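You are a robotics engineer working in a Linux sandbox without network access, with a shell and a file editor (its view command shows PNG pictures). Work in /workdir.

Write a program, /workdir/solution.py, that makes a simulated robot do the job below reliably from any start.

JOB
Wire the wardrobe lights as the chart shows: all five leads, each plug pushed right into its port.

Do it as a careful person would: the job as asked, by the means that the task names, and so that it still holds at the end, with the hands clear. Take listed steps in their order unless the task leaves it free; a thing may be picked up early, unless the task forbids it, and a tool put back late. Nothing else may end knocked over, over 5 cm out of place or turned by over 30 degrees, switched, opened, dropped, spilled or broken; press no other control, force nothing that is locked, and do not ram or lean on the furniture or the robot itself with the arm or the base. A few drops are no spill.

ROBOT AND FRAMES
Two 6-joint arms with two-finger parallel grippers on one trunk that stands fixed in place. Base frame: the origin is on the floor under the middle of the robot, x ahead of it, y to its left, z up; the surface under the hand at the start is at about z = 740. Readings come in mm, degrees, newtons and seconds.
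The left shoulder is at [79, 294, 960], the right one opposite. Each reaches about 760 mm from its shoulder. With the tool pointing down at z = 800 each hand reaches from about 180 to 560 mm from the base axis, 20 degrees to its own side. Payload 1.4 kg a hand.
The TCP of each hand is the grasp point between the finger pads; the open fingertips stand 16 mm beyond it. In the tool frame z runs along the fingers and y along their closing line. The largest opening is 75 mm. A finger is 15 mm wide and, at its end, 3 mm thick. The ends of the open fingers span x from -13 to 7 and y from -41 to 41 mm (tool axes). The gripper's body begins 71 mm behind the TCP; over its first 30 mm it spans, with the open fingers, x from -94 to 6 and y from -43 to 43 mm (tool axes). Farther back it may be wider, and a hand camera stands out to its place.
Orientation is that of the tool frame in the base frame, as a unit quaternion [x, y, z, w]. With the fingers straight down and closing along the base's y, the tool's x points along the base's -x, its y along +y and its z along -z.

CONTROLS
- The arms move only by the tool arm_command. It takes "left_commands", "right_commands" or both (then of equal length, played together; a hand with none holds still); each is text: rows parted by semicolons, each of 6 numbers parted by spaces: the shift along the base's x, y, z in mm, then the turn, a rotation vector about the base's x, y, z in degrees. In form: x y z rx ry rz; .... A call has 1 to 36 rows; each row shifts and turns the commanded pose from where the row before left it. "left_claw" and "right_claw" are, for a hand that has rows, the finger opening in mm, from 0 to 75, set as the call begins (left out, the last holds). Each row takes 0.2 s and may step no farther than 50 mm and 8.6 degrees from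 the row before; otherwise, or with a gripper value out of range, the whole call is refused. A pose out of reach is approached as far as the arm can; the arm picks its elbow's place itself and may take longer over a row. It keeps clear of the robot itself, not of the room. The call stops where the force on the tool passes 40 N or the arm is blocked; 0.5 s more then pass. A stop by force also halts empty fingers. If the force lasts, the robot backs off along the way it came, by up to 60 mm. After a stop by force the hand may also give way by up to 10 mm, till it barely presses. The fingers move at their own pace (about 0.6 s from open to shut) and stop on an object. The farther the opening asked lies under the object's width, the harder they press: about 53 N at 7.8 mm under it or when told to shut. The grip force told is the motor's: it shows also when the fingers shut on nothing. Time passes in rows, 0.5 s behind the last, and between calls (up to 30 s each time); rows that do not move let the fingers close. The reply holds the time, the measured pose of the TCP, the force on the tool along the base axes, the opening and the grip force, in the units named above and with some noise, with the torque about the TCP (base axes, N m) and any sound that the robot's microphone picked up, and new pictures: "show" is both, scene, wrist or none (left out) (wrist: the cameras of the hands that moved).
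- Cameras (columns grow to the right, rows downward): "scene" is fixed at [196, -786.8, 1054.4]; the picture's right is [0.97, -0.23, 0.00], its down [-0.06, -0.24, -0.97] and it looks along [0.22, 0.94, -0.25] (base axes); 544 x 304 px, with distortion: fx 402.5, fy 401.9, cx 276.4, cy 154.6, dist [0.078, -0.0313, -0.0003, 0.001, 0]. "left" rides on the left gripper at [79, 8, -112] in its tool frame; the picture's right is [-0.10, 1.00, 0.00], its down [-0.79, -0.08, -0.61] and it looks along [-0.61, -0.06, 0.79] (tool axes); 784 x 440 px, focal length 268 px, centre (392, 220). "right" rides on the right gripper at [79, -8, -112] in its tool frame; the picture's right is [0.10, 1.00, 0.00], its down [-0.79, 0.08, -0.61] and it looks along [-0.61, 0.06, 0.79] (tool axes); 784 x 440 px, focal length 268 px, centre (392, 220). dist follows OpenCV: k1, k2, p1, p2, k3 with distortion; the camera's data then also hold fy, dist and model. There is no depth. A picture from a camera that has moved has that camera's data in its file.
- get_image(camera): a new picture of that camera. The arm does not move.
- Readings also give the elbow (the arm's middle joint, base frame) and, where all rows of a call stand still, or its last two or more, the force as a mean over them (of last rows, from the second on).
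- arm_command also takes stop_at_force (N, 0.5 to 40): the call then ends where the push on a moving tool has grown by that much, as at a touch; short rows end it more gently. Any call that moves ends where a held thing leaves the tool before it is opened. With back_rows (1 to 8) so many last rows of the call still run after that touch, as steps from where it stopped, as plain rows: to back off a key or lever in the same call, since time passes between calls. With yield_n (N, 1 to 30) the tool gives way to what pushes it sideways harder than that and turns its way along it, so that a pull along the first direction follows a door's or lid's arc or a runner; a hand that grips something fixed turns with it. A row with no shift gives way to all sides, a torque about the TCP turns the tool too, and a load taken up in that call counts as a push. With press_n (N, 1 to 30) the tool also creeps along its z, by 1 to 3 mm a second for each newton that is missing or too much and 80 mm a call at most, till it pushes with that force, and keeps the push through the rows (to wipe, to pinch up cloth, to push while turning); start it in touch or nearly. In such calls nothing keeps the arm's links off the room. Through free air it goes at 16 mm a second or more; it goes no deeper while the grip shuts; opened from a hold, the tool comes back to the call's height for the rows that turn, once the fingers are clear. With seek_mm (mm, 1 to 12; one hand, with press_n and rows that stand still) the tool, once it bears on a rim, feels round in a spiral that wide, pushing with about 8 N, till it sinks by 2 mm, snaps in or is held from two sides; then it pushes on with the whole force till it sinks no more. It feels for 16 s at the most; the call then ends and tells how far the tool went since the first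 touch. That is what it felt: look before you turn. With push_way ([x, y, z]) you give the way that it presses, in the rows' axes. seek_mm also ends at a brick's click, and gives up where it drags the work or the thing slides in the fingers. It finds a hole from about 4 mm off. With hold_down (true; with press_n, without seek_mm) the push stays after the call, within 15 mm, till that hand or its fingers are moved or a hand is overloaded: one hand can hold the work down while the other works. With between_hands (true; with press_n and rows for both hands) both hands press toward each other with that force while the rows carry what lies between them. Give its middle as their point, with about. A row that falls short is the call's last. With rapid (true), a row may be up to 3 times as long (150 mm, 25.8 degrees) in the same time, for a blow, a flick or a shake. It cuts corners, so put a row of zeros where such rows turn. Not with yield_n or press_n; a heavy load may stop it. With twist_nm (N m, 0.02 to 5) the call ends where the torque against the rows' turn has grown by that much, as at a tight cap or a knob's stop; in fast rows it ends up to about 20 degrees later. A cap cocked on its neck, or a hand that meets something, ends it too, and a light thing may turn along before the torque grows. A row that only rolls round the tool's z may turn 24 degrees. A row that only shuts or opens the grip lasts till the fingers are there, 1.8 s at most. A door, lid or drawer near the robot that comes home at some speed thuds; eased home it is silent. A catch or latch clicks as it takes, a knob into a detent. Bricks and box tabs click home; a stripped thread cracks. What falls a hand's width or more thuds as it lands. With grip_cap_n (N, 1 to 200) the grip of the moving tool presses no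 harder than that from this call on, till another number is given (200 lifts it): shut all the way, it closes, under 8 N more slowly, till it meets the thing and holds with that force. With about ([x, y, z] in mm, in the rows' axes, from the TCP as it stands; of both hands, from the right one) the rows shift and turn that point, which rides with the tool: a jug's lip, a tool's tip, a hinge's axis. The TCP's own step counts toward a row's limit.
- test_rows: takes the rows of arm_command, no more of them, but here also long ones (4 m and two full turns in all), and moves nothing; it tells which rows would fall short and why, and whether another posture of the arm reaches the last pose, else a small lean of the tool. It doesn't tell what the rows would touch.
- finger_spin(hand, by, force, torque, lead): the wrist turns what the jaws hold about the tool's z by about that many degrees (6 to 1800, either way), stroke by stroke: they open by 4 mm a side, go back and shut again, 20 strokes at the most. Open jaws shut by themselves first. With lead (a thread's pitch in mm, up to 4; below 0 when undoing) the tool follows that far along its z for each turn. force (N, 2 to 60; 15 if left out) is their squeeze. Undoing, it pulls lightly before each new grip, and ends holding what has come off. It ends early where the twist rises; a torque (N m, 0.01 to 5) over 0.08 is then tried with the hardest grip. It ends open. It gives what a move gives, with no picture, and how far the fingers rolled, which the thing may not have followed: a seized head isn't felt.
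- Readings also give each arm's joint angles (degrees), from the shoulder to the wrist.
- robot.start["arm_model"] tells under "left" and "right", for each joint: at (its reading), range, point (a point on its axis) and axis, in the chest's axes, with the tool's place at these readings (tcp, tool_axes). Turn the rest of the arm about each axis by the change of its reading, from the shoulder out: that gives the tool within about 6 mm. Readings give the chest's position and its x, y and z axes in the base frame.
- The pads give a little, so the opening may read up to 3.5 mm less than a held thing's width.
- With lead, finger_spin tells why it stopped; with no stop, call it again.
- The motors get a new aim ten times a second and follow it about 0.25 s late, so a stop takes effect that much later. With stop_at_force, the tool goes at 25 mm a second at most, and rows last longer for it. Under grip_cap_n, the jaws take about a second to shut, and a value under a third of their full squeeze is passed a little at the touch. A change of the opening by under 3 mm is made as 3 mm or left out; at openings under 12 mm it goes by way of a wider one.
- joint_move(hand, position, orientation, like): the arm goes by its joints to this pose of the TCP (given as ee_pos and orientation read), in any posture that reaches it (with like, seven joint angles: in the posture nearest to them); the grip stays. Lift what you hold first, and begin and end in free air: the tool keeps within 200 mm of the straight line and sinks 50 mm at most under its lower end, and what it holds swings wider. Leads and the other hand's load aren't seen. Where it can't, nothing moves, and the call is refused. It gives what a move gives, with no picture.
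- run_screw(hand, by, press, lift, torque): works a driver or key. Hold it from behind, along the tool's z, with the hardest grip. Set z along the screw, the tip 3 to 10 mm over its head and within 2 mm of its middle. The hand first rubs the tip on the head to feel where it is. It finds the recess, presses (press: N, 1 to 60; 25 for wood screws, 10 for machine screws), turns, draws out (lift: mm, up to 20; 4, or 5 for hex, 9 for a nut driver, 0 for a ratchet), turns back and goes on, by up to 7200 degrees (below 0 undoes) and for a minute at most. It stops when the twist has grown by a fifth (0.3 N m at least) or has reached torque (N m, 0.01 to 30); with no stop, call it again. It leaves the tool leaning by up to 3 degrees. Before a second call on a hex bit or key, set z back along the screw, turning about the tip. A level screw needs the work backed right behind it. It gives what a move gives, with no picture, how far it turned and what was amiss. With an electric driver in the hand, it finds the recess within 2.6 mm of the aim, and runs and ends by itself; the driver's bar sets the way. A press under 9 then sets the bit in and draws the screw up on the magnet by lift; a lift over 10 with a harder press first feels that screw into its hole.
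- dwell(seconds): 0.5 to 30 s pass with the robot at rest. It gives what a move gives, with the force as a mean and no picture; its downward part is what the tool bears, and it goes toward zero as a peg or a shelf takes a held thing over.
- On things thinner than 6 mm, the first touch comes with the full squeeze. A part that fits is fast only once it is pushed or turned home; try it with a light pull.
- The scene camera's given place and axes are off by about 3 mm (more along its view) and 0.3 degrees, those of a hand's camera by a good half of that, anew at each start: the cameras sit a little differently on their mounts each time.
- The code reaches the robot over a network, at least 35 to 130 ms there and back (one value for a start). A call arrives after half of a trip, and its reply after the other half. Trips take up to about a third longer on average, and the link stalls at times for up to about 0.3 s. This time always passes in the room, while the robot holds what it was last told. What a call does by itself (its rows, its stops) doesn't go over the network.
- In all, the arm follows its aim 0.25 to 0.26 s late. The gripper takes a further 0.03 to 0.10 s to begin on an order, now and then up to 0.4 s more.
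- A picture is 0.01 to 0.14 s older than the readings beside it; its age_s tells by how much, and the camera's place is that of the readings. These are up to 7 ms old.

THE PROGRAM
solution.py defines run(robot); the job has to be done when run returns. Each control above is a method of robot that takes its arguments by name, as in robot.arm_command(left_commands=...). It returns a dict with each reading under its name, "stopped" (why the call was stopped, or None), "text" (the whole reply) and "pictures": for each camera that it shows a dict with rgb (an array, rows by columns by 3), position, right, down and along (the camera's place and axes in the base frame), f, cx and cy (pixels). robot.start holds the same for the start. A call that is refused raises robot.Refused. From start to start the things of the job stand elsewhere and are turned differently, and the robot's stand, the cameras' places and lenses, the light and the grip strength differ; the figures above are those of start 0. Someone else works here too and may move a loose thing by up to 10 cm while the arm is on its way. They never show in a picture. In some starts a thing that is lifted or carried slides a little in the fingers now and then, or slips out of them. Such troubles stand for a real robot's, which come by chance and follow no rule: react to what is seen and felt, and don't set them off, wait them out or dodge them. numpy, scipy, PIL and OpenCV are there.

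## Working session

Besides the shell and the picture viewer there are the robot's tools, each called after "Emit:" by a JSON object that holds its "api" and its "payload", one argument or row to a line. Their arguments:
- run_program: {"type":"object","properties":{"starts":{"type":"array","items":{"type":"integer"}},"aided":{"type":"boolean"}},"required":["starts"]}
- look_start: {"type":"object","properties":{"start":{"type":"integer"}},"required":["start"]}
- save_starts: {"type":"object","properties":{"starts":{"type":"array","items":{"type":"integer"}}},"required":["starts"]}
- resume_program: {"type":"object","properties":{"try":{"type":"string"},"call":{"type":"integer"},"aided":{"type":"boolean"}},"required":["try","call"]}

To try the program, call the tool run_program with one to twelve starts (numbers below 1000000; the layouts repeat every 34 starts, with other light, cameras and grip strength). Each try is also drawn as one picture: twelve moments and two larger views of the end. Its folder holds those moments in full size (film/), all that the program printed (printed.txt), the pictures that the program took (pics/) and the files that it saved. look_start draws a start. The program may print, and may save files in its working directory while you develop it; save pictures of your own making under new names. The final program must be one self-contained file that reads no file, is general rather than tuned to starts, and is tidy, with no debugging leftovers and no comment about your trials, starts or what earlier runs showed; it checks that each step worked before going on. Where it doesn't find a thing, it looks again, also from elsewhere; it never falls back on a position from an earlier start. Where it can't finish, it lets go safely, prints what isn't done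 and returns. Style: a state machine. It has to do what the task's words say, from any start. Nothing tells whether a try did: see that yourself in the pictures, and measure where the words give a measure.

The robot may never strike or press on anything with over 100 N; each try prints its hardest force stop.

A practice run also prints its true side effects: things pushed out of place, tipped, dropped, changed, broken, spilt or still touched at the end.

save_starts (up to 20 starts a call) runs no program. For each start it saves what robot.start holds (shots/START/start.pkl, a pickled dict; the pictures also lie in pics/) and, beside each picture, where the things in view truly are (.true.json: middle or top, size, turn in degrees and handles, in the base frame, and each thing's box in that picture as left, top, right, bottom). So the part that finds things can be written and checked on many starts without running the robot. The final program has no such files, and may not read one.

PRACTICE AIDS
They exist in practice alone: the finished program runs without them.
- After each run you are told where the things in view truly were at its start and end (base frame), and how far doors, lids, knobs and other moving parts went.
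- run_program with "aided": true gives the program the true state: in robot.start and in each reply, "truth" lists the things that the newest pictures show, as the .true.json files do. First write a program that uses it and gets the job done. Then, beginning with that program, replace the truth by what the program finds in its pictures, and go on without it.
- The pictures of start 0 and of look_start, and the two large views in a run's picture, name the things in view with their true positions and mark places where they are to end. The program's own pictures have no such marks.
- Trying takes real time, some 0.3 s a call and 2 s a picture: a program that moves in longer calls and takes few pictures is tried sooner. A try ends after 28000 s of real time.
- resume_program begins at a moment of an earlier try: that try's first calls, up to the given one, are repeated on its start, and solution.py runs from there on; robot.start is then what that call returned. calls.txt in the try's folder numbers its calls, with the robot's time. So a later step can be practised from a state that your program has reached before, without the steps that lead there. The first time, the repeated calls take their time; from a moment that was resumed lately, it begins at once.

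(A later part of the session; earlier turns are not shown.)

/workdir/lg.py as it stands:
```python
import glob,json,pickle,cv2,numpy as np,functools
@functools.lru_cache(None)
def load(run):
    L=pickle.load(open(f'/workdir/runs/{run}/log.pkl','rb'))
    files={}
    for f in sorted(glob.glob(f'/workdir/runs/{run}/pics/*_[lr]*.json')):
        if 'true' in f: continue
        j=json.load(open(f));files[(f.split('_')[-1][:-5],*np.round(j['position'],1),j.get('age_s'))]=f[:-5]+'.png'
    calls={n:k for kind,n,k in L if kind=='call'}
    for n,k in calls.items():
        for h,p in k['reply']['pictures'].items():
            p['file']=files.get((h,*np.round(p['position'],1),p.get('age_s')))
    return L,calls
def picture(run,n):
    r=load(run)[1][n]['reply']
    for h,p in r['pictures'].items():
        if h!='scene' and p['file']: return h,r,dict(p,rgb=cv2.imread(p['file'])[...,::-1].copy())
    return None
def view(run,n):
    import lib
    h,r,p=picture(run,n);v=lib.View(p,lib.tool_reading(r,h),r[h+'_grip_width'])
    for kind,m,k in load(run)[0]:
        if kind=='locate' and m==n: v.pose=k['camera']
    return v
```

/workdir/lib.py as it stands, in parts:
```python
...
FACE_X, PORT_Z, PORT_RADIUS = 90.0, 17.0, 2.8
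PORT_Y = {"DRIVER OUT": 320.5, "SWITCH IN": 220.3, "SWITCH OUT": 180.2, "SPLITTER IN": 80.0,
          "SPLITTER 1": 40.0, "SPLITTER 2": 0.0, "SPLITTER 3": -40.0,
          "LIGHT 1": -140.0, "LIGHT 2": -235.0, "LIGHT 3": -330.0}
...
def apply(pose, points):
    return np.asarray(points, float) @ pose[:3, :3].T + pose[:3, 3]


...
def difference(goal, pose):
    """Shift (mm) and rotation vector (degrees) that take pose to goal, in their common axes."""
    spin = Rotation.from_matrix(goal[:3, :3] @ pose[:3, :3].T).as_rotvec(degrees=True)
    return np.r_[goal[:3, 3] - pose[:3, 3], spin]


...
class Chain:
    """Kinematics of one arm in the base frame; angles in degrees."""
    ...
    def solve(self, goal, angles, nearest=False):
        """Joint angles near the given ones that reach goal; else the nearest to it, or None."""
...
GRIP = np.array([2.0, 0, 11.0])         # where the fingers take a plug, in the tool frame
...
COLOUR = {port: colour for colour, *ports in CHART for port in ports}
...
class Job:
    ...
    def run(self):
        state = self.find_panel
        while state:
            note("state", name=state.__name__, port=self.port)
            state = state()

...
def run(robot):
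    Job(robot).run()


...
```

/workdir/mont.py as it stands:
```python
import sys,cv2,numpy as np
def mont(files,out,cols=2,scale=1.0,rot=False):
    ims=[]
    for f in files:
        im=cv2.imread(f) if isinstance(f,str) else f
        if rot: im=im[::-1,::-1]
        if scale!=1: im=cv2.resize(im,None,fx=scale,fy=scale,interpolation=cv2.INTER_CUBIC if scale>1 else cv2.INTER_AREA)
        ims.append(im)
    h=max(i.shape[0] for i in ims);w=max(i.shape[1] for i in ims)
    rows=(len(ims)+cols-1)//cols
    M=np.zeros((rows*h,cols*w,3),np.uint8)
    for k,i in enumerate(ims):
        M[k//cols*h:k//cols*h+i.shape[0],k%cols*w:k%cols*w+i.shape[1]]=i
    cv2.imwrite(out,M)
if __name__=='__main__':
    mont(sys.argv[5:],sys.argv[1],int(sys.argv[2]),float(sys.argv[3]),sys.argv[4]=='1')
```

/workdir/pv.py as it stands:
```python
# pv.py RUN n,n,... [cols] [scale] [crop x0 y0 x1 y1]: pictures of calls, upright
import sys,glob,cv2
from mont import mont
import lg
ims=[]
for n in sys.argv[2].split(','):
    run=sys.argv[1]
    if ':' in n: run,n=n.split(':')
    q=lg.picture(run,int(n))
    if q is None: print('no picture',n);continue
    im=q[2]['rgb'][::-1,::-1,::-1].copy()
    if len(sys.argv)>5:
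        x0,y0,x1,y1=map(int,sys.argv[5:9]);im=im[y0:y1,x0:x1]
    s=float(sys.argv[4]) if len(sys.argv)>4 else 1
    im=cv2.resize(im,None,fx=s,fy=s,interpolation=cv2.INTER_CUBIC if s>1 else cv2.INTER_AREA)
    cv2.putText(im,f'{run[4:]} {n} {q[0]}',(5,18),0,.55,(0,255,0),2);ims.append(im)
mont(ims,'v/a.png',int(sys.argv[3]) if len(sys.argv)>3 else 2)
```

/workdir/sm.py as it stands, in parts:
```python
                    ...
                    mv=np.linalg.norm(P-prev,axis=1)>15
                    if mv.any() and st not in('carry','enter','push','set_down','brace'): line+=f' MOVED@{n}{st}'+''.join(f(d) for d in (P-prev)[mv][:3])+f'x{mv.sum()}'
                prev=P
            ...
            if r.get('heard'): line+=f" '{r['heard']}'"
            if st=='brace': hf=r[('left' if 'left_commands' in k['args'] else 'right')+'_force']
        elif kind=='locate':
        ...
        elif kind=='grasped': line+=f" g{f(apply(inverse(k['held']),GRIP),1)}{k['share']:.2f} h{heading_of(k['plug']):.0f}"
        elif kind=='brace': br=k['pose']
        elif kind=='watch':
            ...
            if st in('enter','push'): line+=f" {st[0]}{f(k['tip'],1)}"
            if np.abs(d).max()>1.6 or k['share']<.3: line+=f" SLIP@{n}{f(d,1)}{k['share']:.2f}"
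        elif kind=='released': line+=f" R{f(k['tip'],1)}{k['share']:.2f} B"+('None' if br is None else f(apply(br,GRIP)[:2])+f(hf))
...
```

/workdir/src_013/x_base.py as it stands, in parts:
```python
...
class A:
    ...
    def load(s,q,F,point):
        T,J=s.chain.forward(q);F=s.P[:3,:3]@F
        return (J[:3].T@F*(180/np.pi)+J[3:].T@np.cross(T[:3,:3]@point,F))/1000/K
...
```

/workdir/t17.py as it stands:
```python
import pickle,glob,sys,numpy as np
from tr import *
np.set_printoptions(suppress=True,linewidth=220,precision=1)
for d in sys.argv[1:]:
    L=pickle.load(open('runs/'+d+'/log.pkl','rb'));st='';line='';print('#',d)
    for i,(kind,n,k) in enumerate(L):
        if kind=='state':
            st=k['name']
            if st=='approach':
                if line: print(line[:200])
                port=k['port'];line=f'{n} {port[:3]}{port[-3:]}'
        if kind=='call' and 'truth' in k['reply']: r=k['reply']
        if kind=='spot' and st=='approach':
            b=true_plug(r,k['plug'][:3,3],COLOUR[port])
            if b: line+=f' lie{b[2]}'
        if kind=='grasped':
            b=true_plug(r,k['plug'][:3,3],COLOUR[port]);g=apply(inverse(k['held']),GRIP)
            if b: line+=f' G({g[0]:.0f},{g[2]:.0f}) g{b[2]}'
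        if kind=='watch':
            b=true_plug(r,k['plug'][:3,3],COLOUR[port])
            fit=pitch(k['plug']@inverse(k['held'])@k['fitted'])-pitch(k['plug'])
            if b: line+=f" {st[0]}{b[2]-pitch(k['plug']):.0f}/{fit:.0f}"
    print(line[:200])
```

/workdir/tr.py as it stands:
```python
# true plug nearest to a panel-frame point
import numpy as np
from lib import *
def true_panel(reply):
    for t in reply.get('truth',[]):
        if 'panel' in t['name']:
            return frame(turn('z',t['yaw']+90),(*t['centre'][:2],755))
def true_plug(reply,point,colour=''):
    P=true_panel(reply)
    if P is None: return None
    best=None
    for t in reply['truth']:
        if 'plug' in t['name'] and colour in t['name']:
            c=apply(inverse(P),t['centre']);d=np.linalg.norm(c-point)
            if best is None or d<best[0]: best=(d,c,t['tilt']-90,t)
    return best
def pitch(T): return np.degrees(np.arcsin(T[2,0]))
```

```bash
cd /workdir; cat runs/014_*/printed.txt; python3 - <<'E'
s=open('sm.py').read()
s=s.replace("if st=='brace': hf=","if st=='brace' and k['name']=='arm_command': hf=")
s=s.replace("if np.abs(d).max()>1.6 or k['share']<.3: line+=","if np.abs(d).max()>3: line+=")
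s=s.replace("        elif kind=='brace': br=","        elif kind=='followed': line+=' FOLLOWED'\n        elif kind=='brace': br=")
s=s.replace("if mv.any() and st not in('carry','enter','push','set_down','brace'):","if mv.any() and st in('approach','grasp'):")
open('sm.py','w').write(s)
E
cat > odd.py <<'E'
# odd.py RUN... : only the attempts that were not plain
import sys,subprocess,re
for l in subprocess.run(['python3','sm.py']+sys.argv[1:],capture_output=True,text=True).stdout.split('\n'):
    if l.startswith(('#','real')): print(l,end=' ' if l[0]=='#' else '\n');continue
    if len(l)<6: continue
    plain=l.count(' p(')==1 and "'snap'" in l and not re.search('<|STOP|NOLOC|REACH|FOLLOW|MOVED|SLIP|spot',l) and len(re.findall(r' e\((8[7-9]|9)',l))==1 and l.count('|S')<=1
    pan=re.findall(r'PANEL\((-?\d+)',l)
    if not plain or any(abs(int(p))>3 for p in pan): print('\n '+l[:420],end='')
E
python3 odd.py 014_start{4,10,11,14,15,23,29,19}
```

```text
##### 014_start4 
 127 SPLITTER 2: r g(-4.7 -0.4 1.7)0.85 h1 e(83.4 -1.3 1.7) e(89.4 -1.2 -1.5) e(85.3 -1.9 0.9) e(89.5 0.6 4.2) e(85.3 0.8 -0.8) e(93.1 0.3 0.4) 'snap' p(98.4 0.2 0.5) R(99.4 -0.2 0.2)0.90 B(-50 190)(5 0 16) |S
 152 LIGHT 3: r g(-5.1 -0.3 3.0)0.82 h0 SLIP@157(-1.2 -0.0 3.8)0.70 e(83.9 0.1 1.1) e(94.6 0.2 0.1) 'snap' p(101.1 -0.7 0.2) R(100.8 -0.1 0.1)0.87 B(30 -130)(4 1 14) |Sreal 1712
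##### 014_start10 
 24 SPLITTER IN: l g(-4.7 -2.1 -1.4)0.66 h0 e(85.6 2.1 -0.1) e(93.8 0.3 -0.2) SLIP@36(-0.2 -0.0 -3.5)0.44 'snap' p(99.1 0.3 0.9) R(99.8 0.4 0.1)0.48 B(60 -100)(5 0 15) |S
 85 SWITCH IN: l g(-6.0 -2.0 -1.1)0.70 h5 e(84.4 -1.5 0.7) e(92.5 -0.1 0.4) 'snap' p(99.5 -0.1 3.2) SLIP@98(-0.0 -0.0 -3.5)0.68 R(99.1 0.3 -0.1)0.71 B(-20 30)(6 0 15) |Sreal 1602
##### 014_start11 
 68 DRIVER OUT: l g(-6.7 1.9 1.2)0.65 h-0 e(83.6 -2.8 1.2) e(91.6 0.3 -0.1) 'snap' p(98.8 0.1 3.5) SLIP@81(0.2 -0.0 -3.7)0.71 R(100.2 -0.0 -0.2)0.81 B(-90 180)(5 -0 12) |S
 150 LIGHT 3: r g(-6.0 0.1 0.6)0.87 h0 e(83.6 -0.2 0.3) e(94.6 -0.4 0.9) PANEL(4 0 0)@162push 'snap' p(99.6 -0.2 2.3) R(100.8 -0.1 -0.0)0.90 B(-50 -60)(3 1 16) |Sreal 1615
##### 014_start14 
 45 SWITCH OUT: l spot0.10@47 |S
 92 SWITCH IN: l g(-5.6 -1.9 2.5)0.80 h9 e(85.5 1.6 0.3) e(91.5 -1.2 2.7) e(83.5 0.3 1.0) e(95.1 -0.2 1.1) 'snap' p(100.4 -0.3 0.8) R(100.0 0.1 -0.3)0.83 B(-30 40)(6 -1 16) |Sreal 1670
##### 014_start15 
 47 SWITCH OUT: l g(-4.7 0.5 4.1)0.68 h43 <LET_GO@53> |S
 161 LIGHT 3: r g(-5.6 -1.8 2.6)0.84 h0 e(84.0 1.5 -1.7) e(94.9 0.0 0.7) PANEL(5 1 1)@173push 'snap' p(100.5 -0.3 2.3) R(100.9 -0.0 -0.0)0.88 B(-50 -40)(5 -2 10) |S
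 201 LIGHT 2: r g(-4.0 -1.6 2.2)0.88 h-17 e(82.6 0.6 0.8) e(88.8 1.8 -0.9) e(84.3 2.2 0.5) e(92.8 -0.1 2.7) p(93.9 -0.1 3.2) R(94.5 -0.1 0.2)0.91 B(-100 -60)(1 4 8) |S
 223 LIGHT 2: r g(-5.7 -1.4 -2.6)0.74 h-2 p(94.9 -0.4 -0.2) PANEL(3 1 0)@235push 'snap' p(99.5 -0.3 1.9) R(100.2 -0.1 0.1)0.92 B(-100 -60)(2 1 12) |Sreal 1784
##### 014_start23 
 109 LIGHT 1: r g(-7.5 1.1 0.6)0.91 h15 e(82.0 -2.0 -4.1) e(85.0 -0.7 1.2) e(93.7 -0.6 2.6) p(94.9 -0.4 2.4) p(95.0 -0.6 2.3) PANEL(10 -1 1)@127push p(96.7 -1.1 4.2) SLIP@128(0.1 0.2 -5.2)0.91 R(93.4 -0.0 0.2)0.91 B(-60 40)(6 -1 16) |S
 135 LIGHT 1: r g(-4.7 1.0 -0.7)0.82 h-1 'snap' p(97.9 -0.2 0.5) R(99.0 -0.0 0.2)0.92 B(-60 30)(6 0 15) |Sreal 1820
##### 014_start29 
 3 SPLITTER 1: l g(-5.1 1.1 3.2)0.82 h0 e(83.7 -1.7 4.1) e(84.9 -0.7 -0.3) e(95.4 0.4 0.7) p(96.6 0.5 0.7) p(96.7 0.5 0.8) STOP@22push[row 11 (left hand): the arm was bl] p(96.5 0.5 0.8) R(93.7 0.3 0.3)0.92 B(-30 -110)(5 -1 11) |S
 30 SPLITTER 1: l g(-5.9 0.8 -1.3)0.79 h-2 'snap' p(98.5 0.6 0.7) R(98.9 0.1 0.1)0.93 B(-40 -110)(2 -1 17) |S
 71 SWITCH OUT: l g(-3.0 0.8 -0.3)0.52 h42 e(81.1 -2.6 -3.8) e(86.8 1.6 5.0) e(82.4 -1.3 -0.8) e(91.7 0.6 2.1) e(83.8 0.9 1.2) e(92.1 0.5 3.6) e(91.3 0.6 3.3) e(78.2 0.8 -1.5) e(80.5 -0.9 -5.7) e(91.9 0.5 3.0) e(91.4 0.6 2.5) e(77.3 3.3 -0.7) e(84.8 1.7 3.6) e(88.3 2.1 -0.9) e(85.4 -1.0 1.3) e(88.2 -1.6 -2.7) <SET_DOWN@96> <LET_GO@98> |S
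 165 LIGHT 1: r g(-5.9 -0.2 1.6)0.91 h19 e(86.3 -2.0 4.2) e(83.4 1.5 3.9) e(89.5 -0.8 -2.9) e(82.4 -1.6 -2.1) e(85.6 0.1 3.6) e(89.9 1.7 4.6) e(85.0 0.5 0.7) e(93.2 0.3 -0.9) 'snap' p(99.3 -0.1 0.2) R(99.2 0.1 0.2)0.94 B(-40 10)(3 0 12) |S
 193 SPLITTER 2: r g(-4.2 -0.4 3.7)0.92 h0 <LET_GO@200> |S
 269 LIGHT 2: r g(-4.2 -0.4 0.5)0.86 h-15 e(84.5 0.1 1.1) e(89.1 -0.2 -3.1) e(86.8 -1.4 4.2) e(93.4 0.1 1.4) 'snap' p(98.6 0.0 2.3) R(100.5 0.2 -0.0)0.92 B(-40 -90)(4 -1 11) |Sreal 2348
##### 014_start19 
 45 SWITCH OUT: l g(-6.1 2.2 1.8)0.35 h43 <LET_GO@49> |Sreal 1650
```

View /workdir/runs/014_start29/film.png

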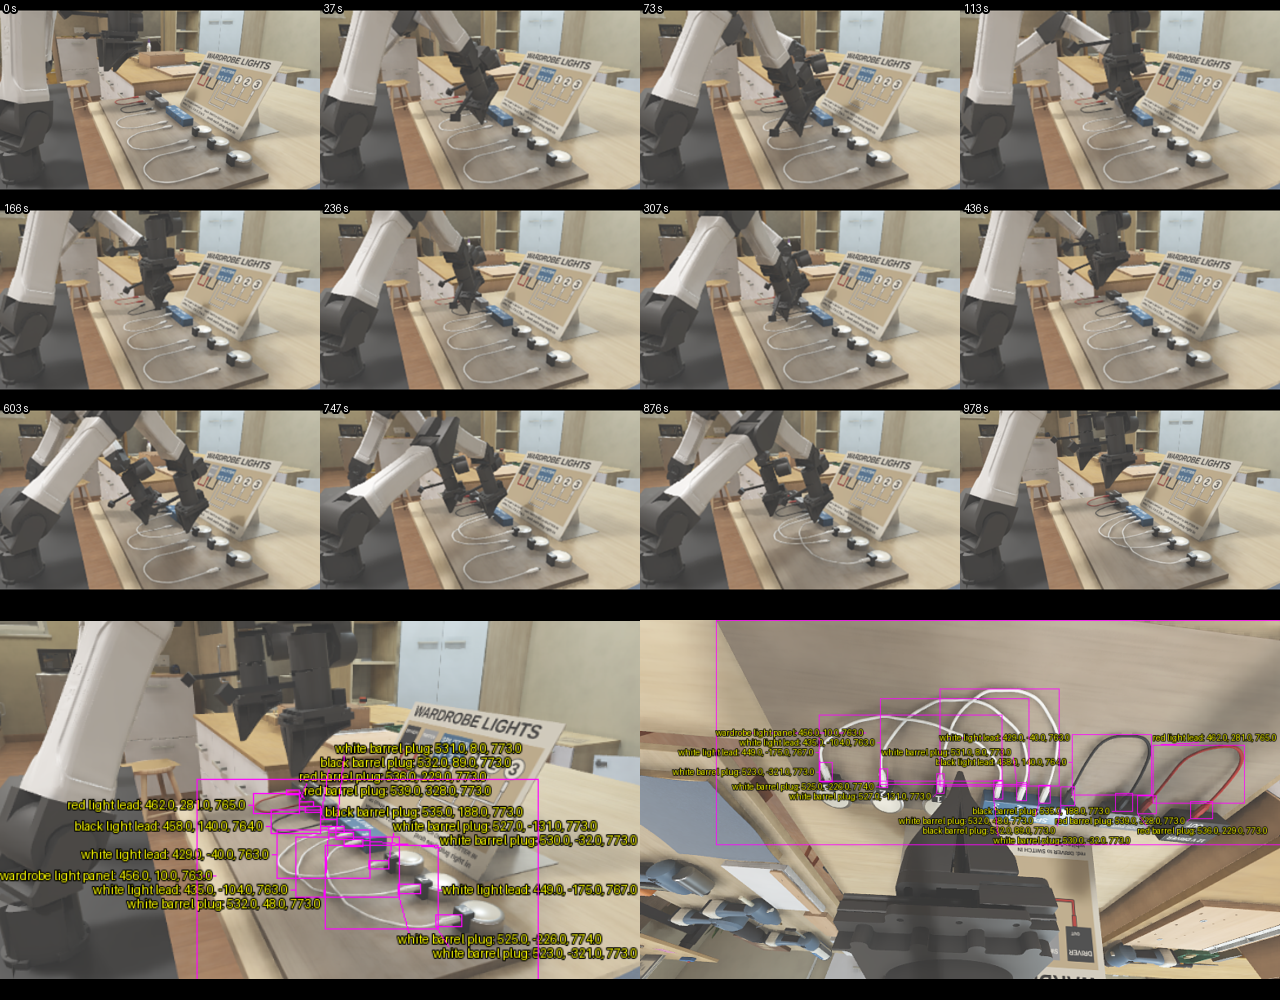

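```bash
cd /workdir; cat > t21.py <<'E'
import pickle,glob,sys,numpy as np
from tr import *
np.set_printoptions(suppress=True,linewidth=220,precision=1)
A=[];B=[]
for d in sorted(glob.glob('runs/014_*')):
    L=pickle.load(open(d+'/log.pkl','rb'));st=''
    for kind,n,k in L:
        if kind=='state': st=k['name'];port=k['port']
        if kind=='call' and 'truth' in k['reply']: r=k['reply']
        if port in('SPLITTER 1','SPLITTER 2','SPLITTER 3','SPLITTER IN') if st else 0:
            if kind=='spot' and st=='grasp':
                b=true_plug(r,k['plug'][:3,3],COLOUR[port])
                if b and abs(k['plug'][1,3])<130: A.append(np.r_[k['plug'][:3,3]-b[1],b[1][0]])
            if kind=='released':
                c=k['tip']+(-22.5,PORT_Y[port],PORT_Z);b=true_plug(r,c,COLOUR[port])
                if b: B.append(np.r_[c-b[1],b[1][0],'snap' in k['sounds']])
A=np.array(A);B=np.array(B);print(A.mean(0),A.std(0));print(B[B[:,4]==1].mean(0),B[B[:,4]==1].std(0));print(B[B[:,4]==0])
E
python3 t21.py; python3 t17.py 014_start29 014_start23 014_start15 | grep -E "^(#|3 SPLR 1|30 |71 |109 |135 |201 |223 |165 )"; python3 rep.py 014_start29 14 27 | cut -c1-150; python3 pv.py 014_start29 17,19,27,014_start23:122,014_start23:128,014_start15:216 3 3 310 130 480 290
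```

```text
[ 1.3  0.4 -0.1 33.7] [ 0.7  0.4  0.5 11.9]
[ 2.   0.4 -1.  75.1  1. ] [0.4 0.6 0.5 0.3 0. ]
[[-0.1  0.   0.3 71.3  0. ]]
# 014_start29
3 SPLR 1 lie0 G(-5,3) g0 c0/1 e-0/1 e-0/2 e-3/-1 p-4/-2 p-4/-2 p-4/-2
30 SPLR 1 lie4 G(-6,-1) g4 p4/2
71 SWIOUT lie0 G(-3,-0) g0 c0/-2 e-0/-2 e0/-2 e0/-2 e0/-1 e0/-2 e-3/-1 e-3/-1 e-3/-4 e-2/-4 e-1/-1 e-1/-4 e-1/-3 e-1/-3 e-3/-5 e-2/-4 e-2/-5
165 LIGT 1 lie0 G(-6,2) g0 c0/0 e1/-0 e-0/0 e0/1 e3/2 e2/1 e2/2 e1/1 e4/4 p2/2
# 014_start23
3 SPLR 1 lie0 G(-4,2) g0 c0/1 e0/-1 e1/1 p1/1
109 LIGT 1 lie0 G(-8,1) g0 c-0/-1 e-0/-0 e0/-1 e-4/-4 p-4/-4 p-4/-4 p-11/-10
135 LIGT 1 lie4 G(-5,-1) g5 p4/2
# 014_start15
3 SPLR 1 lie0 G(-6,2) g1 c1/0 e0/1 e2/2 p-0/1
201 LIGT 2 lie0 G(-4,2) g0 c0/-0 e0/-0 e-0/0 e0/1 e-4/-3 p-5/-4
223 LIGT 2 lie3 G(-6,-3) g4 p3/2 p-2/-1
 14 r t43.5 rows7 F [ 4.2 -0.9 11.6] Fo [-2.5  1.6  0.2] w 0.0 
     G [ -29.7 -105.     2.7] lag [-79.4 -36.6 -50.5  -7.8  16.6   1.1]
== enter SPLITTER 1
 15 l t49.2 rows25 F [-0.6  0.4 -0.1] Fo [ 3.6 -0.9 12.1] w 9.4 
     G [56.6 40.3 24.5] lag [-0.2  0.8 -3.3  0.1  0.1 -0. ]
     loc l 0.61 G [56.1 39.5 24.2] jump [-0.5 -0.8 -0.3] [ 0.  -0.  -0.1] cpu 0.1
     tip [83.7 -1.7  4.1] refit [83.4 -1.7  4.8] 0.92 rot [-0.1 -0.1 -0. ] drot [-0.  -1.2  0. ]
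 16 l t54.5 rows23 F [ 2.1 -1.4  0.1] Fo [ 4.1 -0.8 11.7] w 9.4 
     G [57.  40.3 19.9] lag [-0.5  0.8  1.3  0.1  0.1  0.1]
     loc l 0.61 G [57.3 40.4 19.8] jump [ 0.3  0.1 -0.1] [-0. -0.  0.] cpu 0.1
     tip [84.9 -0.7 -0.3] refit [84.9 -0.7  0.3] 0.91 rot [-0.1 -0.2 -0.1] drot [ 0.  -1.7  0. ]
 17 l t62.0 rows34 F [-12.7   3.   -1.7] Fo [ 3.7 -0.5 11.8] w 9.4 
     G [71.  43.7 21.7] lag [ 63.3  -4.9  37.8  -4.  -14.    3.1]
     loc l 0.62 G [67.8 41.5 20.8] jump [-3.3 -2.3 -1. ] [-0.1  0.6 -0.4] cpu 0.1
     tip [95.4  0.4  0.7] refit [94.9  0.4  0.3] 0.92 rot [-0.1 -0.2  0.1] drot [0.  1.3 0.2]
== push SPLITTER 1
 18 l t65.9 rows16 F [-0.6 -1.3  2.1] Fo [ 1.6 -0.7 13.5] w 9.4 
 19 l t67.4 rows4 F [-0.1 -1.6  1.8] Fo [ 2.2 -0.8 13.7] w 9.4 
     G [67.4 40.7 20.7] lag [23.3 -1.   8.7 -1.2 -5.6  1.1]
     loc l 0.63 G [69.  41.6 21.4] jump [1.7 0.9 0.7] [ 0.1 -0.3  0.2] cpu 0.1
     tip [96.6  0.5  0.7] refit [95.9  0.5  0.2] 0.92 rot [ 0.1  1.2 -0. ] drot [0.  1.9 0.2]
== push SPLITTER 1
 20 l t71.3 rows16 F [-5.5  0.3 -0.2] Fo [ 3.6 -0.2 12.6] w 9.4 
 21 l t72.7 rows4 F [-4.5  0.2  0.3] Fo [ 4.   0.3 12.9] w 9.4 
     G [69.  41.8 21.5] lag [21.7 -2.   7.8 -1.1 -5.2  1.1]
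     loc l 0.61 G [69.1 41.7 21.5] jump [ 0.1 -0.1 -0. ] [-0.  -0.1  0. ] cpu 0.1
     tip [96.7  0.5  0.8] refit [95.7  0.5  0.3] 0.92 rot [-0.1  1.2 -0.1] drot [0.  2.2 0.3]
== push SPLITTER 1
 22 l t75.5 rows16 F [-2.7  1.6 -4.8] Fo [-0.6 -0.5  1.3] w 9.4 ['stopped in row 11 (left hand): the arm was blocked; the commanded pose is now the me
 23 l t76.9 rows4 F [-0.7 -0.5 -1.2] Fo [-0.3 -1.   1.2] w 9.4 
     G [68.2 41.3 21.5] lag [ 0.   0.4  0.3 -0.1  0.1 -0. ]
     loc l 0.64 G [69.  41.7 21.7] jump [0.8 0.3 0.2] [-0.  -0.1  0. ] cpu 0.1
     tip [96.5  0.5  0.8] refit [96.   0.4  0. ] 0.93 rot [-0.9  1.6  0. ] drot [0.  2.2 0.1]
== push SPLITTER 1
== release SPLITTER 1
 24 l t78.2 rows3 F [-0.5 -0.9 -0.3] Fo [-0.  -1.2  1.7] w 9.4 
     G [69.  41.7 21.7] lag [0.1 0.5 0.2 0.  0.  0. ]
 25 l t79.8 rows4 F [-0.7  0.1 -0. ] Fo [-0.3 -1.1  1.7] w 24.5 
     G [73.2 45.  22.4] lag [-4.  -2.5 -0.5 -0.9  1.2 -0.4]
 26 l t81.5 rows5 F [ 0.5 -0.5 -1.2] Fo [-0.2 -1.   1.9] w 24.5 
     G [74.7 48.7 46.9] lag [-5.5 -3.2 10.5 -0.7  1.1 -0.5]
     loc l 0.66 G [74.7 48.6 46.7] jump [-0.1 -0.1 -0.2] [-0. -0.  0.] cpu 0.1
     released {'tip': array([93.7,  0.3,  0.3]), 'share': np.float32(0.92), 'sounds': ''}
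== withdraw SPLITTER 1
 27 r t83.4 rows6 F [-0.3  0.4 -1.3] Fo [ 0.1 -0.1 -0.9] w 0.0 
     G [ -28.5 -105.6   59.5] lag [11.9  0.8 16.4  0.7 -2.9 -0.4]
== survey SPLITTER 1
no picture 27
```

View /workdir/v/a.png

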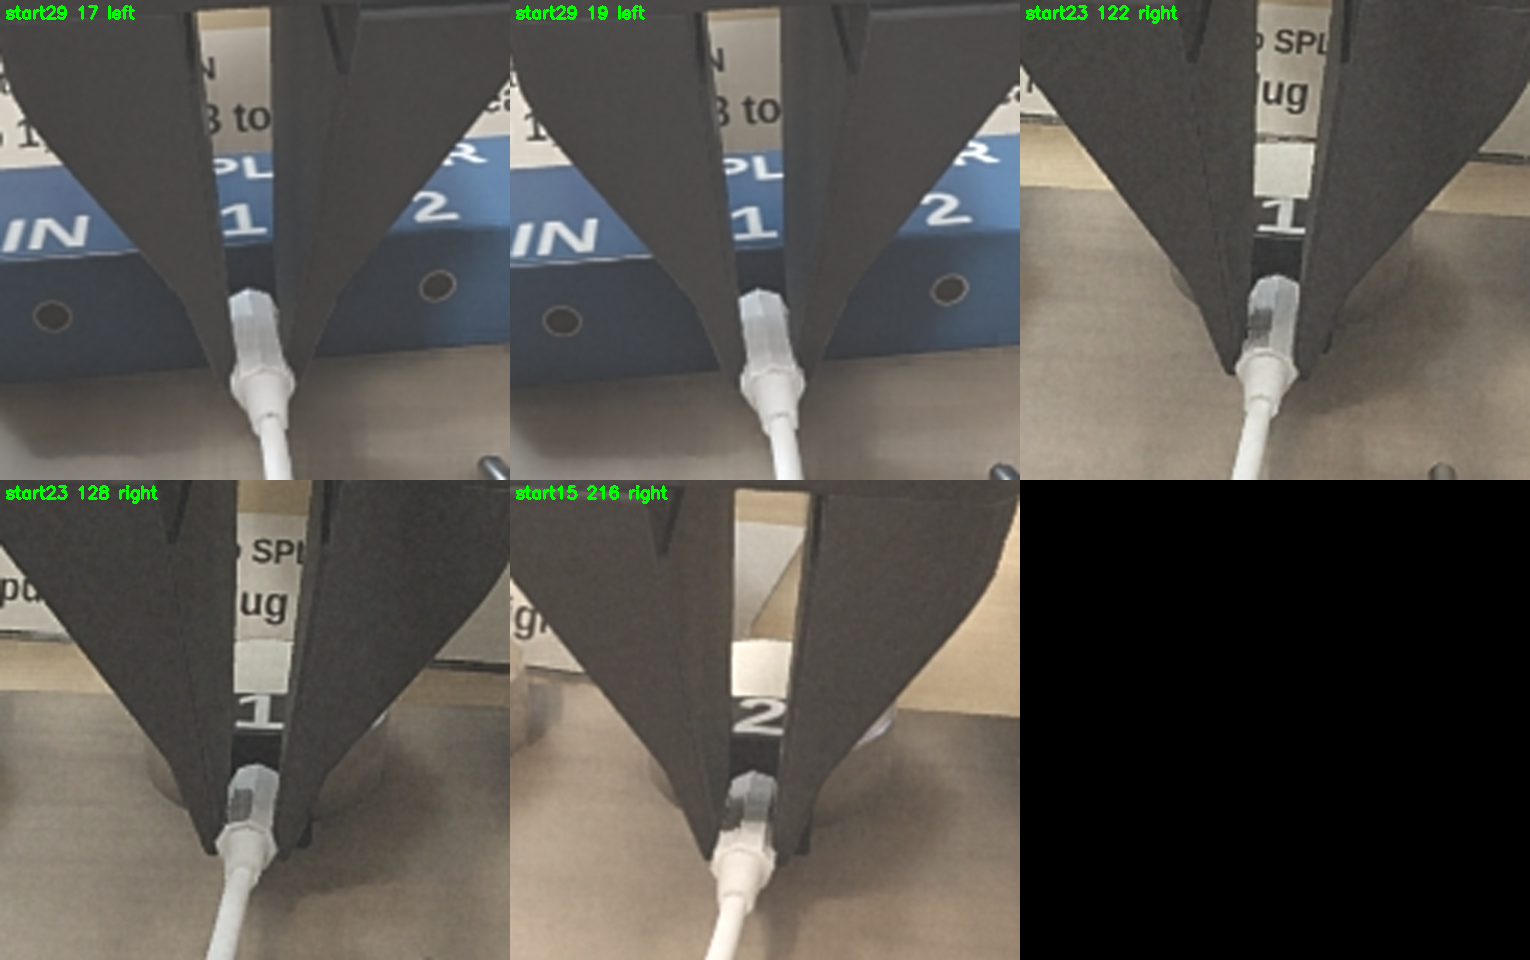

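```bash
cd /workdir; cat > t22.py <<'E'
import pickle,glob,sys,numpy as np
from tr import *
np.set_printoptions(suppress=True,linewidth=220,precision=1)
for pre in sys.argv[1:]:
  A=[]
  for d in sorted(glob.glob(f'runs/{pre}_*')):
    L=pickle.load(open(d+'/log.pkl','rb'));st='';e=None
    for kind,n,k in L:
        if kind=='state':
            st=k['name'];port=k['port']
            if st=='approach': e=None;bad=False;s0=None
        if kind=='call':
            if 'truth' in k['reply']: r=k['reply']
            if k['reply'].get('stopped') and st in('brace','push'): bad=True
            if 'snap' in str(k['reply'].get('heard')): snapped=n
            rr=k['reply']
        if kind=='locate': hand=k['hand']
        if kind=='watch':
            b=true_plug(r,k['plug'][:3,3],COLOUR[port])
            if not b: continue
            v=np.r_[k['tip'],b[2]-pitch(k['plug']),pitch(k['plug'])]
            if st=='enter':
                if k['tip'][0]<87: s0=v
                else: e=v;F=np.array(rr[hand+'_force']);pos=np.array(rr[hand+'_ee_pos'])
            if st=='push' and e is not None and not bad and s0 is not None:
                A.append(np.r_[s0[[2,3]],e,v,F,np.hypot(pos[0]-79,abs(pos[1])-294),'snapped' in dir() and n-snapped<=1]);e=None
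  A=np.array(A);print(pre,len(A),'cols: s0(z,piv) e(x y z piv hand) p(x y z piv hand) F r snap')
  for lo,hi in((0,400),(400,470),(470,700)):
      B=A[(A[:,-2]>lo)&(A[:,-2]<=hi)];print(lo,hi,len(B),B.mean(0),'\n   sd',B.std(0))
  print('no snap');print(A[A[:,-1]==0])
  print('corr e_piv vs s0 z',np.polyfit(A[:,0],A[:,5],1),' p_piv vs e_piv',np.polyfit(A[:,5],A[:,10],1))
E
python3 t22.py 013 014
```

```text
013 87 cols: s0(z,piv) e(x y z piv hand) p(x y z piv hand) F r snap
0 400 22 [ -0.1   0.6  93.2   0.2  -0.1   1.4   0.1  99.4   0.2   0.    1.    0.1 -10.1  -0.1  -3.4 361.    1. ] 
   sd [ 1.6  0.7  0.5  0.4  0.5  1.   0.2  0.8  0.4  0.5  0.9  0.3  1.   1.   0.9 23.5  0.2]
400 470 44 [ -0.4   0.9  93.4   0.1  -0.1   1.6   0.   99.2   0.2   0.1   1.1  -0.1 -10.5   0.2  -3.1 432.3   1. ] 
   sd [ 1.8  2.3  0.6  0.3  0.6  2.2  0.2  1.5  0.3  0.6  2.4  0.4  0.9  1.5  0.9 19.1  0.2]
470 700 21 [ -0.6   0.3  94.    0.2   0.4  -0.2   0.   99.2   0.2   0.5  -0.7  -0.2 -11.3   0.3  -2.6 512.7   1. ] 
   sd [ 1.6  0.6  0.7  0.4  0.8  1.9  0.3  1.5  0.4  1.   2.   0.4  2.   2.3  0.6 26.   0.2]
no snap
[[ -0.1  11.2  92.8  -0.2   1.9  11.1  -0.1  92.1  -0.3   1.8  10.7  -1.7 -11.3   1.9  -0.9 433.1   0. ]
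 [  2.8   0.5  92.9  -0.    2.6  -3.8  -0.2  93.9   0.3   3.1  -3.8  -1.2 -12.3   0.1  -1.8 476.6   0. ]
 [  2.1  10.7  93.4   0.6   1.1   9.7   0.3  93.5   0.8   1.3  10.3  -1.3 -12.4   2.3  -1.7 428.4   0. ]
 [ -2.8   1.2  93.    0.5  -0.8   2.   -0.   97.4   0.1  -0.5   1.5  -0.5 -12.5  -1.6  -3.4 373.6   0. ]]
corr e_piv vs s0 z [-0.   1.1]  p_piv vs e_piv [ 1.  -0.4]
014 80 cols: s0(z,piv) e(x y z piv hand) p(x y z piv hand) F r snap
0 400 20 [  0.5   0.3  93.2   0.1   0.3   1.1  -0.   99.4   0.    1.6  -2.    0.1 -10.6   0.6  -3.3 358.8   1. ] 
   sd [ 0.8  0.6  0.7  0.4  0.6  1.2  0.2  0.8  0.4  1.   2.3  0.3  1.   0.9  0.9 18.9  0. ]
400 470 35 [  0.6   0.3  93.5   0.2   0.2   0.9  -0.   99.3   0.1   0.8  -0.6  -0.1 -10.8   0.   -2.9 445.4   1. ] 
   sd [ 1.4  0.6  0.8  0.4  0.8  1.5  0.3  1.2  0.3  0.9  1.8  0.3  0.9  1.3  0.7 16.   0.2]
470 700 25 [  0.4   0.   94.    0.2   0.3   0.1   0.   99.4   0.2   1.   -1.7  -0.1 -11.1   0.1  -2.7 495.8   1. ] 
   sd [ 1.3  0.6  1.   0.4  1.1  2.2  0.2  1.5  0.4  1.2  2.4  0.5  1.2  1.5  0.9 16.9  0.2]
no snap
[[  0.5   0.2  92.8  -0.1   2.7  -4.1   0.1  93.9  -0.1   3.2  -4.5  -0.5  -9.8   0.5  -2.9 464.7   0. ]
 [  1.2   0.2  93.7  -0.6   2.6  -3.8  -0.2  94.9  -0.4   2.4  -3.9  -1.1 -12.3  -1.3  -2.4 479.2   0. ]]
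corr e_piv vs s0 z [0.2 0.6]  p_piv vs e_piv [ 0.6 -1.7]
```

```bash
cd /workdir; cat > t23.py <<'E'
# joint lag after plain moves (friction + sag) and after settles
import pickle,glob,sys,numpy as np
from lib import *
np.set_printoptions(suppress=True,linewidth=220,precision=2)
for d in sorted(glob.glob('runs/014_*')+glob.glob('runs/013_start1*')):
    L=pickle.load(open(d+'/log.pkl','rb'));st=''
    start=L[0][2]['reply'];ch={h:Chain(start,h) for h in('left','right')}
    D={'left':[],'right':[]};first=True
    for kind,n,k in L:
        if kind=='state':
            if k['name']!=st: first=True
            st=k['name']
        if kind=='call': a=k['args']
        if kind=='play' and k['ok'] and st in('enter','grasp'):
            h=k['hand'];rows=a[h+'_commands'].count(';')+1
            lag=difference(k['aim'],k['reading'])
            if np.linalg.norm(lag[:3])>30 or apply(k['pose'],GRIP)[2]<11 or rows<23: continue
            c=ch[h];q=c.solve(k['reading'],c.middle,True);qc=c.solve(k['aim'],q,True)
            D[h].append(np.r_[qc-q,lag[:3],first]);first=False
    for h in D:
        A=np.array(D[h]);F=A[A[:,-1]==1];S=A[A[:,-1]==0]
        print(d[5:].ljust(12),h[0],len(F),'rms q',np.sqrt((F[:,:6]**2).mean(0)),'mean xyz',F[:,6:9].mean(0).round(1),'sd',F[:,6:9].std(0).round(1),len(S),np.sqrt((S[:,6:9]**2).mean(0)).round(1) if len(S) else '')
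E
python3 t23.py
```

```text
013_start10  l 12 rms q [0.13 0.35 0.26 0.22 0.17 0.1 ] mean xyz [ 0.5 -0.   0. ] sd [1.  0.7 1.9] 6 [0.8 0.6 0.8]
013_start10  r 12 rms q [0.26 0.44 0.65 0.5  0.73 0.46] mean xyz [ 0.4 -1.6 -0. ] sd [1.2 5.1 2.7] 9 [1.5 0.6 1.9]
013_start11  l 6 rms q [0.09 0.22 0.26 0.2  0.11 0.14] mean xyz [0.1 0.6 1. ] sd [1.3 0.7 1.5] 2 [0.7 1.8 1.4]
013_start11  r 18 rms q [0.11 0.43 0.58 0.4  0.15 0.25] mean xyz [ 0.4  0.3 -0.3] sd [1.9 1.2 3.8] 14 [1.8 0.9 7.9]
013_start14  l 9 rms q [0.1  0.77 1.04 0.69 0.22 0.26] mean xyz [ 1.8 -0.1  0.6] sd [1.6 0.9 3.8] 11 [2.9 1.3 7.7]
013_start14  r 15 rms q [0.09 0.35 0.35 0.24 0.14 0.22] mean xyz [1.  0.  1.4] sd [1.6 0.9 2.8] 7 [2.2 1.6 3.9]
014_start10  l 10 rms q [0.11 0.18 0.25 0.21 0.14 0.13] mean xyz [0.  0.  0.1] sd [0.9 0.6 0.7] 0 
014_start10  r 10 rms q [0.09 0.16 0.36 0.23 0.15 0.12] mean xyz [0.  0.2 0.3] sd [1.6 0.9 1.1] 2 [0.8 0.3 0.7]
014_start11  l 6 rms q [0.05 0.21 0.24 0.27 0.17 0.15] mean xyz [ 0.2  0.4 -0.1] sd [0.6 0.4 1.2] 1 [1.1 1.3 2. ]
014_start11  r 14 rms q [0.1  0.2  0.36 0.21 0.15 0.1 ] mean xyz [ 0.1 -0.2  0.3] sd [1.2 0.7 1.3] 0 
014_start14  l 7 rms q [0.07 0.21 0.29 0.33 0.07 0.17] mean xyz [0.1 0.3 0.7] sd [1.1 0.7 1.2] 2 [0.4 1.7 1.2]
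014_start14  r 14 rms q [0.1  0.21 0.39 0.33 0.12 0.15] mean xyz [ 0.2 -0.1  0.2] sd [1.4 0.8 1.6] 4 [0.9 0.8 1.3]
014_start15  l 7 rms q [0.1  0.22 0.32 0.2  0.27 0.1 ] mean xyz [ 0.1  0.5 -0. ] sd [1.1 0.4 1.9] 3 [1.4 1.  1.5]
014_start15  r 15 rms q [0.08 0.23 0.23 0.24 0.2  0.13] mean xyz [0.2 0.2 0.3] sd [1.2 0.7 1.6] 5 [0.8 1.  2.9]
014_start19  l 13 rms q [0.07 0.13 0.15 0.16 0.14 0.09] mean xyz [0.3 0.  0.5] sd [0.7 0.6 0.8] 0 
014_start19  r 8 rms q [0.11 0.16 0.26 0.16 0.16 0.09] mean xyz [0.5 0.2 0.2] sd [0.7 1.2 1.5] 1 [0.9 0.3 0.3]
014_start23  l 12 rms q [0.11 0.19 0.26 0.29 0.14 0.09] mean xyz [ 0.1 -0.   0.1] sd [0.8 0.8 1.6] 3 [0.8 0.6 0.7]
014_start23  r 9 rms q [0.08 0.31 0.41 0.31 0.13 0.11] mean xyz [ 0.5 -0.2  0.6] sd [0.9 1.  2.4] 4 [1.1 0.9 1.8]
014_start29  l 13 rms q [0.13 0.54 0.92 0.47 0.27 0.12] mean xyz [ 0.6 -0.2  0.6] sd [1.7 1.3 2.1] 16 [3.4 0.9 2.2]
014_start29  r 11 rms q [0.12 0.24 0.48 0.42 0.15 0.14] mean xyz [-0.5 -0.6 -1.4] sd [0.8 1.2 2.4] 10 [1.2 0.8 2.5]
014_start4   l 10 rms q [0.08 0.23 0.24 0.14 0.18 0.16] mean xyz [ 0.4 -0.1  0. ] sd [1.1 0.5 1.3] 1 [2.  0.6 0.5]
014_start4   r 10 rms q [0.1  0.18 0.2  0.15 0.16 0.14] mean xyz [0.5 0.2 0.1] sd [1.  0.8 0.8] 2 [0.6 1.3 1.1]
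```

```bash
cd /workdir; python3 rep.py 014_start14 45 48 | cut -c1-170; python3 - <<'E'
import pickle,glob,numpy as np
from lib import *
S={}
for d in sorted(glob.glob('runs/01[34]_*')):
    L=pickle.load(open(d+'/log.pkl','rb'))
    for kind,n,k in L:
        if kind=='state': st=k['name'];port=k['port']
        if kind in('spot','grasped'): S.setdefault((COLOUR[port],kind,st),[]).append(k['share'])
        if kind=='locate': S.setdefault(('loc',st),[]).append(k['share'])
for k,v in sorted(S.items()): print(k,len(v),np.round(np.percentile(v,[0,2,5,10,25,50,90]),2))
E
python3 pv.py 014_start14 46,47,014_start19:48,014_start19:49,014_start29:73,014_start29:76 3 2 260 110 520 330
```

```text
 45 l t136.9 rows4 F [-2.6  2.4 -1.4] Fo [1.4 0.5 0.3] w 0.0 
     G [-84.8 208.6 193.5] lag [ 3.  -3.7 -2.7  0.3  0.2  0.2]
     loc l 0.74 G [-84.1 206.3 192.1] jump [ 0.7 -2.4 -1.4] [-0.2 -0.3 -0.2] cpu 0.1
     loc r 0.72 G [ -80.4 -110.3  192.6] jump [0.7 1.1 3.6] [0.3 0.1 0.3] cpu 0.1
     match white [(91, 32, -218, 0), (91, 32, -172, 0), (89, 32, -48, -1), (87, 32, -343, 0), (87, 31, -5, 15)] [4 2 1 0 3] ['LIGHT 1', 'SPLITTER 2', 'LIGHT 2', 'SPLITTER
     match black [(89, 24, 228, 44), (51, -71, -34, -178), (35, -57, -33, 7)] [0] ['SWITCH OUT']
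     match red [(77, 31, 286, 0), (68, 31, 365, 1)] [1 0] ['DRIVER OUT', 'SWITCH IN']
== choose SPLITTER IN
== approach SWITCH OUT
 46 l t142.7 rows8 F [-1.   0.6 -0.5] Fo [1.5 0.5 0.5] w 24.0 
     G [ 15.7 222.8  60.8] lag [ 3.6  0.5 -5.3  0.7  0.   0.6]
     loc l 0.57 G [ 14.7 219.4  61.1] jump [-1.  -3.4  0.3] [ 0.1  0.9 -0.3] cpu 0.2
     spot [ 24.  227.7   5.5  43.5] 0.89 was [ 23.6 227.5   5.5  44.1]
== grasp SWITCH OUT
 47 l t148.9 rows27 F [0.1 0.1 0.5] Fo [1.3 0.3 0. ] w 24.0 
     G [ 19.3 222.4  19.2] lag [ 0.3  1.1 -0.7  0.1  0.   0.1]
     loc l 0.52 G [ 20.  224.2  18.8] jump [ 0.7  1.8 -0.4] [0.1 0.1 0.2] cpu 0.1
     spot [ 26.2 229.6   5.5  40.5] 0.1 was [ 24.  227.7   5.5  43.5]
== withdraw SWITCH OUT
 48 l t150.6 rows5 F [ 0.8 -0.6 -1.2] Fo [0.8 0.5 0.4] w 24.0 
     G [ 13.9 226.9  49.4] lag [ 0.9 -2.6 10.6 -0.5 -0.9  0.1]
== survey SWITCH OUT
('black', 'grasped', 'grasp') 45 [0.35 0.36 0.39 0.43 0.51 0.57 0.7 ]
('black', 'spot', 'approach') 47 [0.45 0.69 0.76 0.8  0.83 0.86 0.89]
('black', 'spot', 'grasp') 58 [0.1  0.72 0.74 0.75 0.8  0.83 0.87]
('loc', 'approach') 258 [0.41 0.53 0.55 0.56 0.6  0.63 0.68]
('loc', 'brace') 223 [0.25 0.41 0.46 0.5  0.53 0.58 0.67]
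('loc', 'carry') 220 [0.46 0.49 0.52 0.54 0.57 0.61 0.68]
('loc', 'enter') 647 [0.4  0.44 0.46 0.47 0.52 0.57 0.65]
('loc', 'find_panel') 40 [0.51 0.51 0.56 0.57 0.64 0.7  0.78]
('loc', 'grasp') 534 [0.43 0.48 0.49 0.51 0.54 0.59 0.67]
('loc', 'push') 279 [0.14 0.18 0.22 0.41 0.51 0.57 0.65]
('loc', 'release') 196 [0.3  0.46 0.47 0.5  0.54 0.59 0.67]
('loc', 'survey') 594 [0.32 0.48 0.56 0.6  0.64 0.69 0.75]
('red', 'grasped', 'grasp') 47 [0.44 0.51 0.54 0.62 0.69 0.75 0.81]
('red', 'spot', 'approach') 51 [0.   0.   0.25 0.53 0.66 0.78 0.84]
('red', 'spot', 'grasp') 55 [0.45 0.47 0.47 0.56 0.66 0.75 0.83]
('white', 'grasped', 'grasp') 140 [0.32 0.43 0.58 0.72 0.81 0.86 0.9 ]
('white', 'spot', 'approach') 160 [0.09 0.18 0.21 0.5  0.77 0.89 0.92]
('white', 'spot', 'grasp') 189 [0.37 0.49 0.57 0.65 0.72 0.84 0.91]
no picture 48
```

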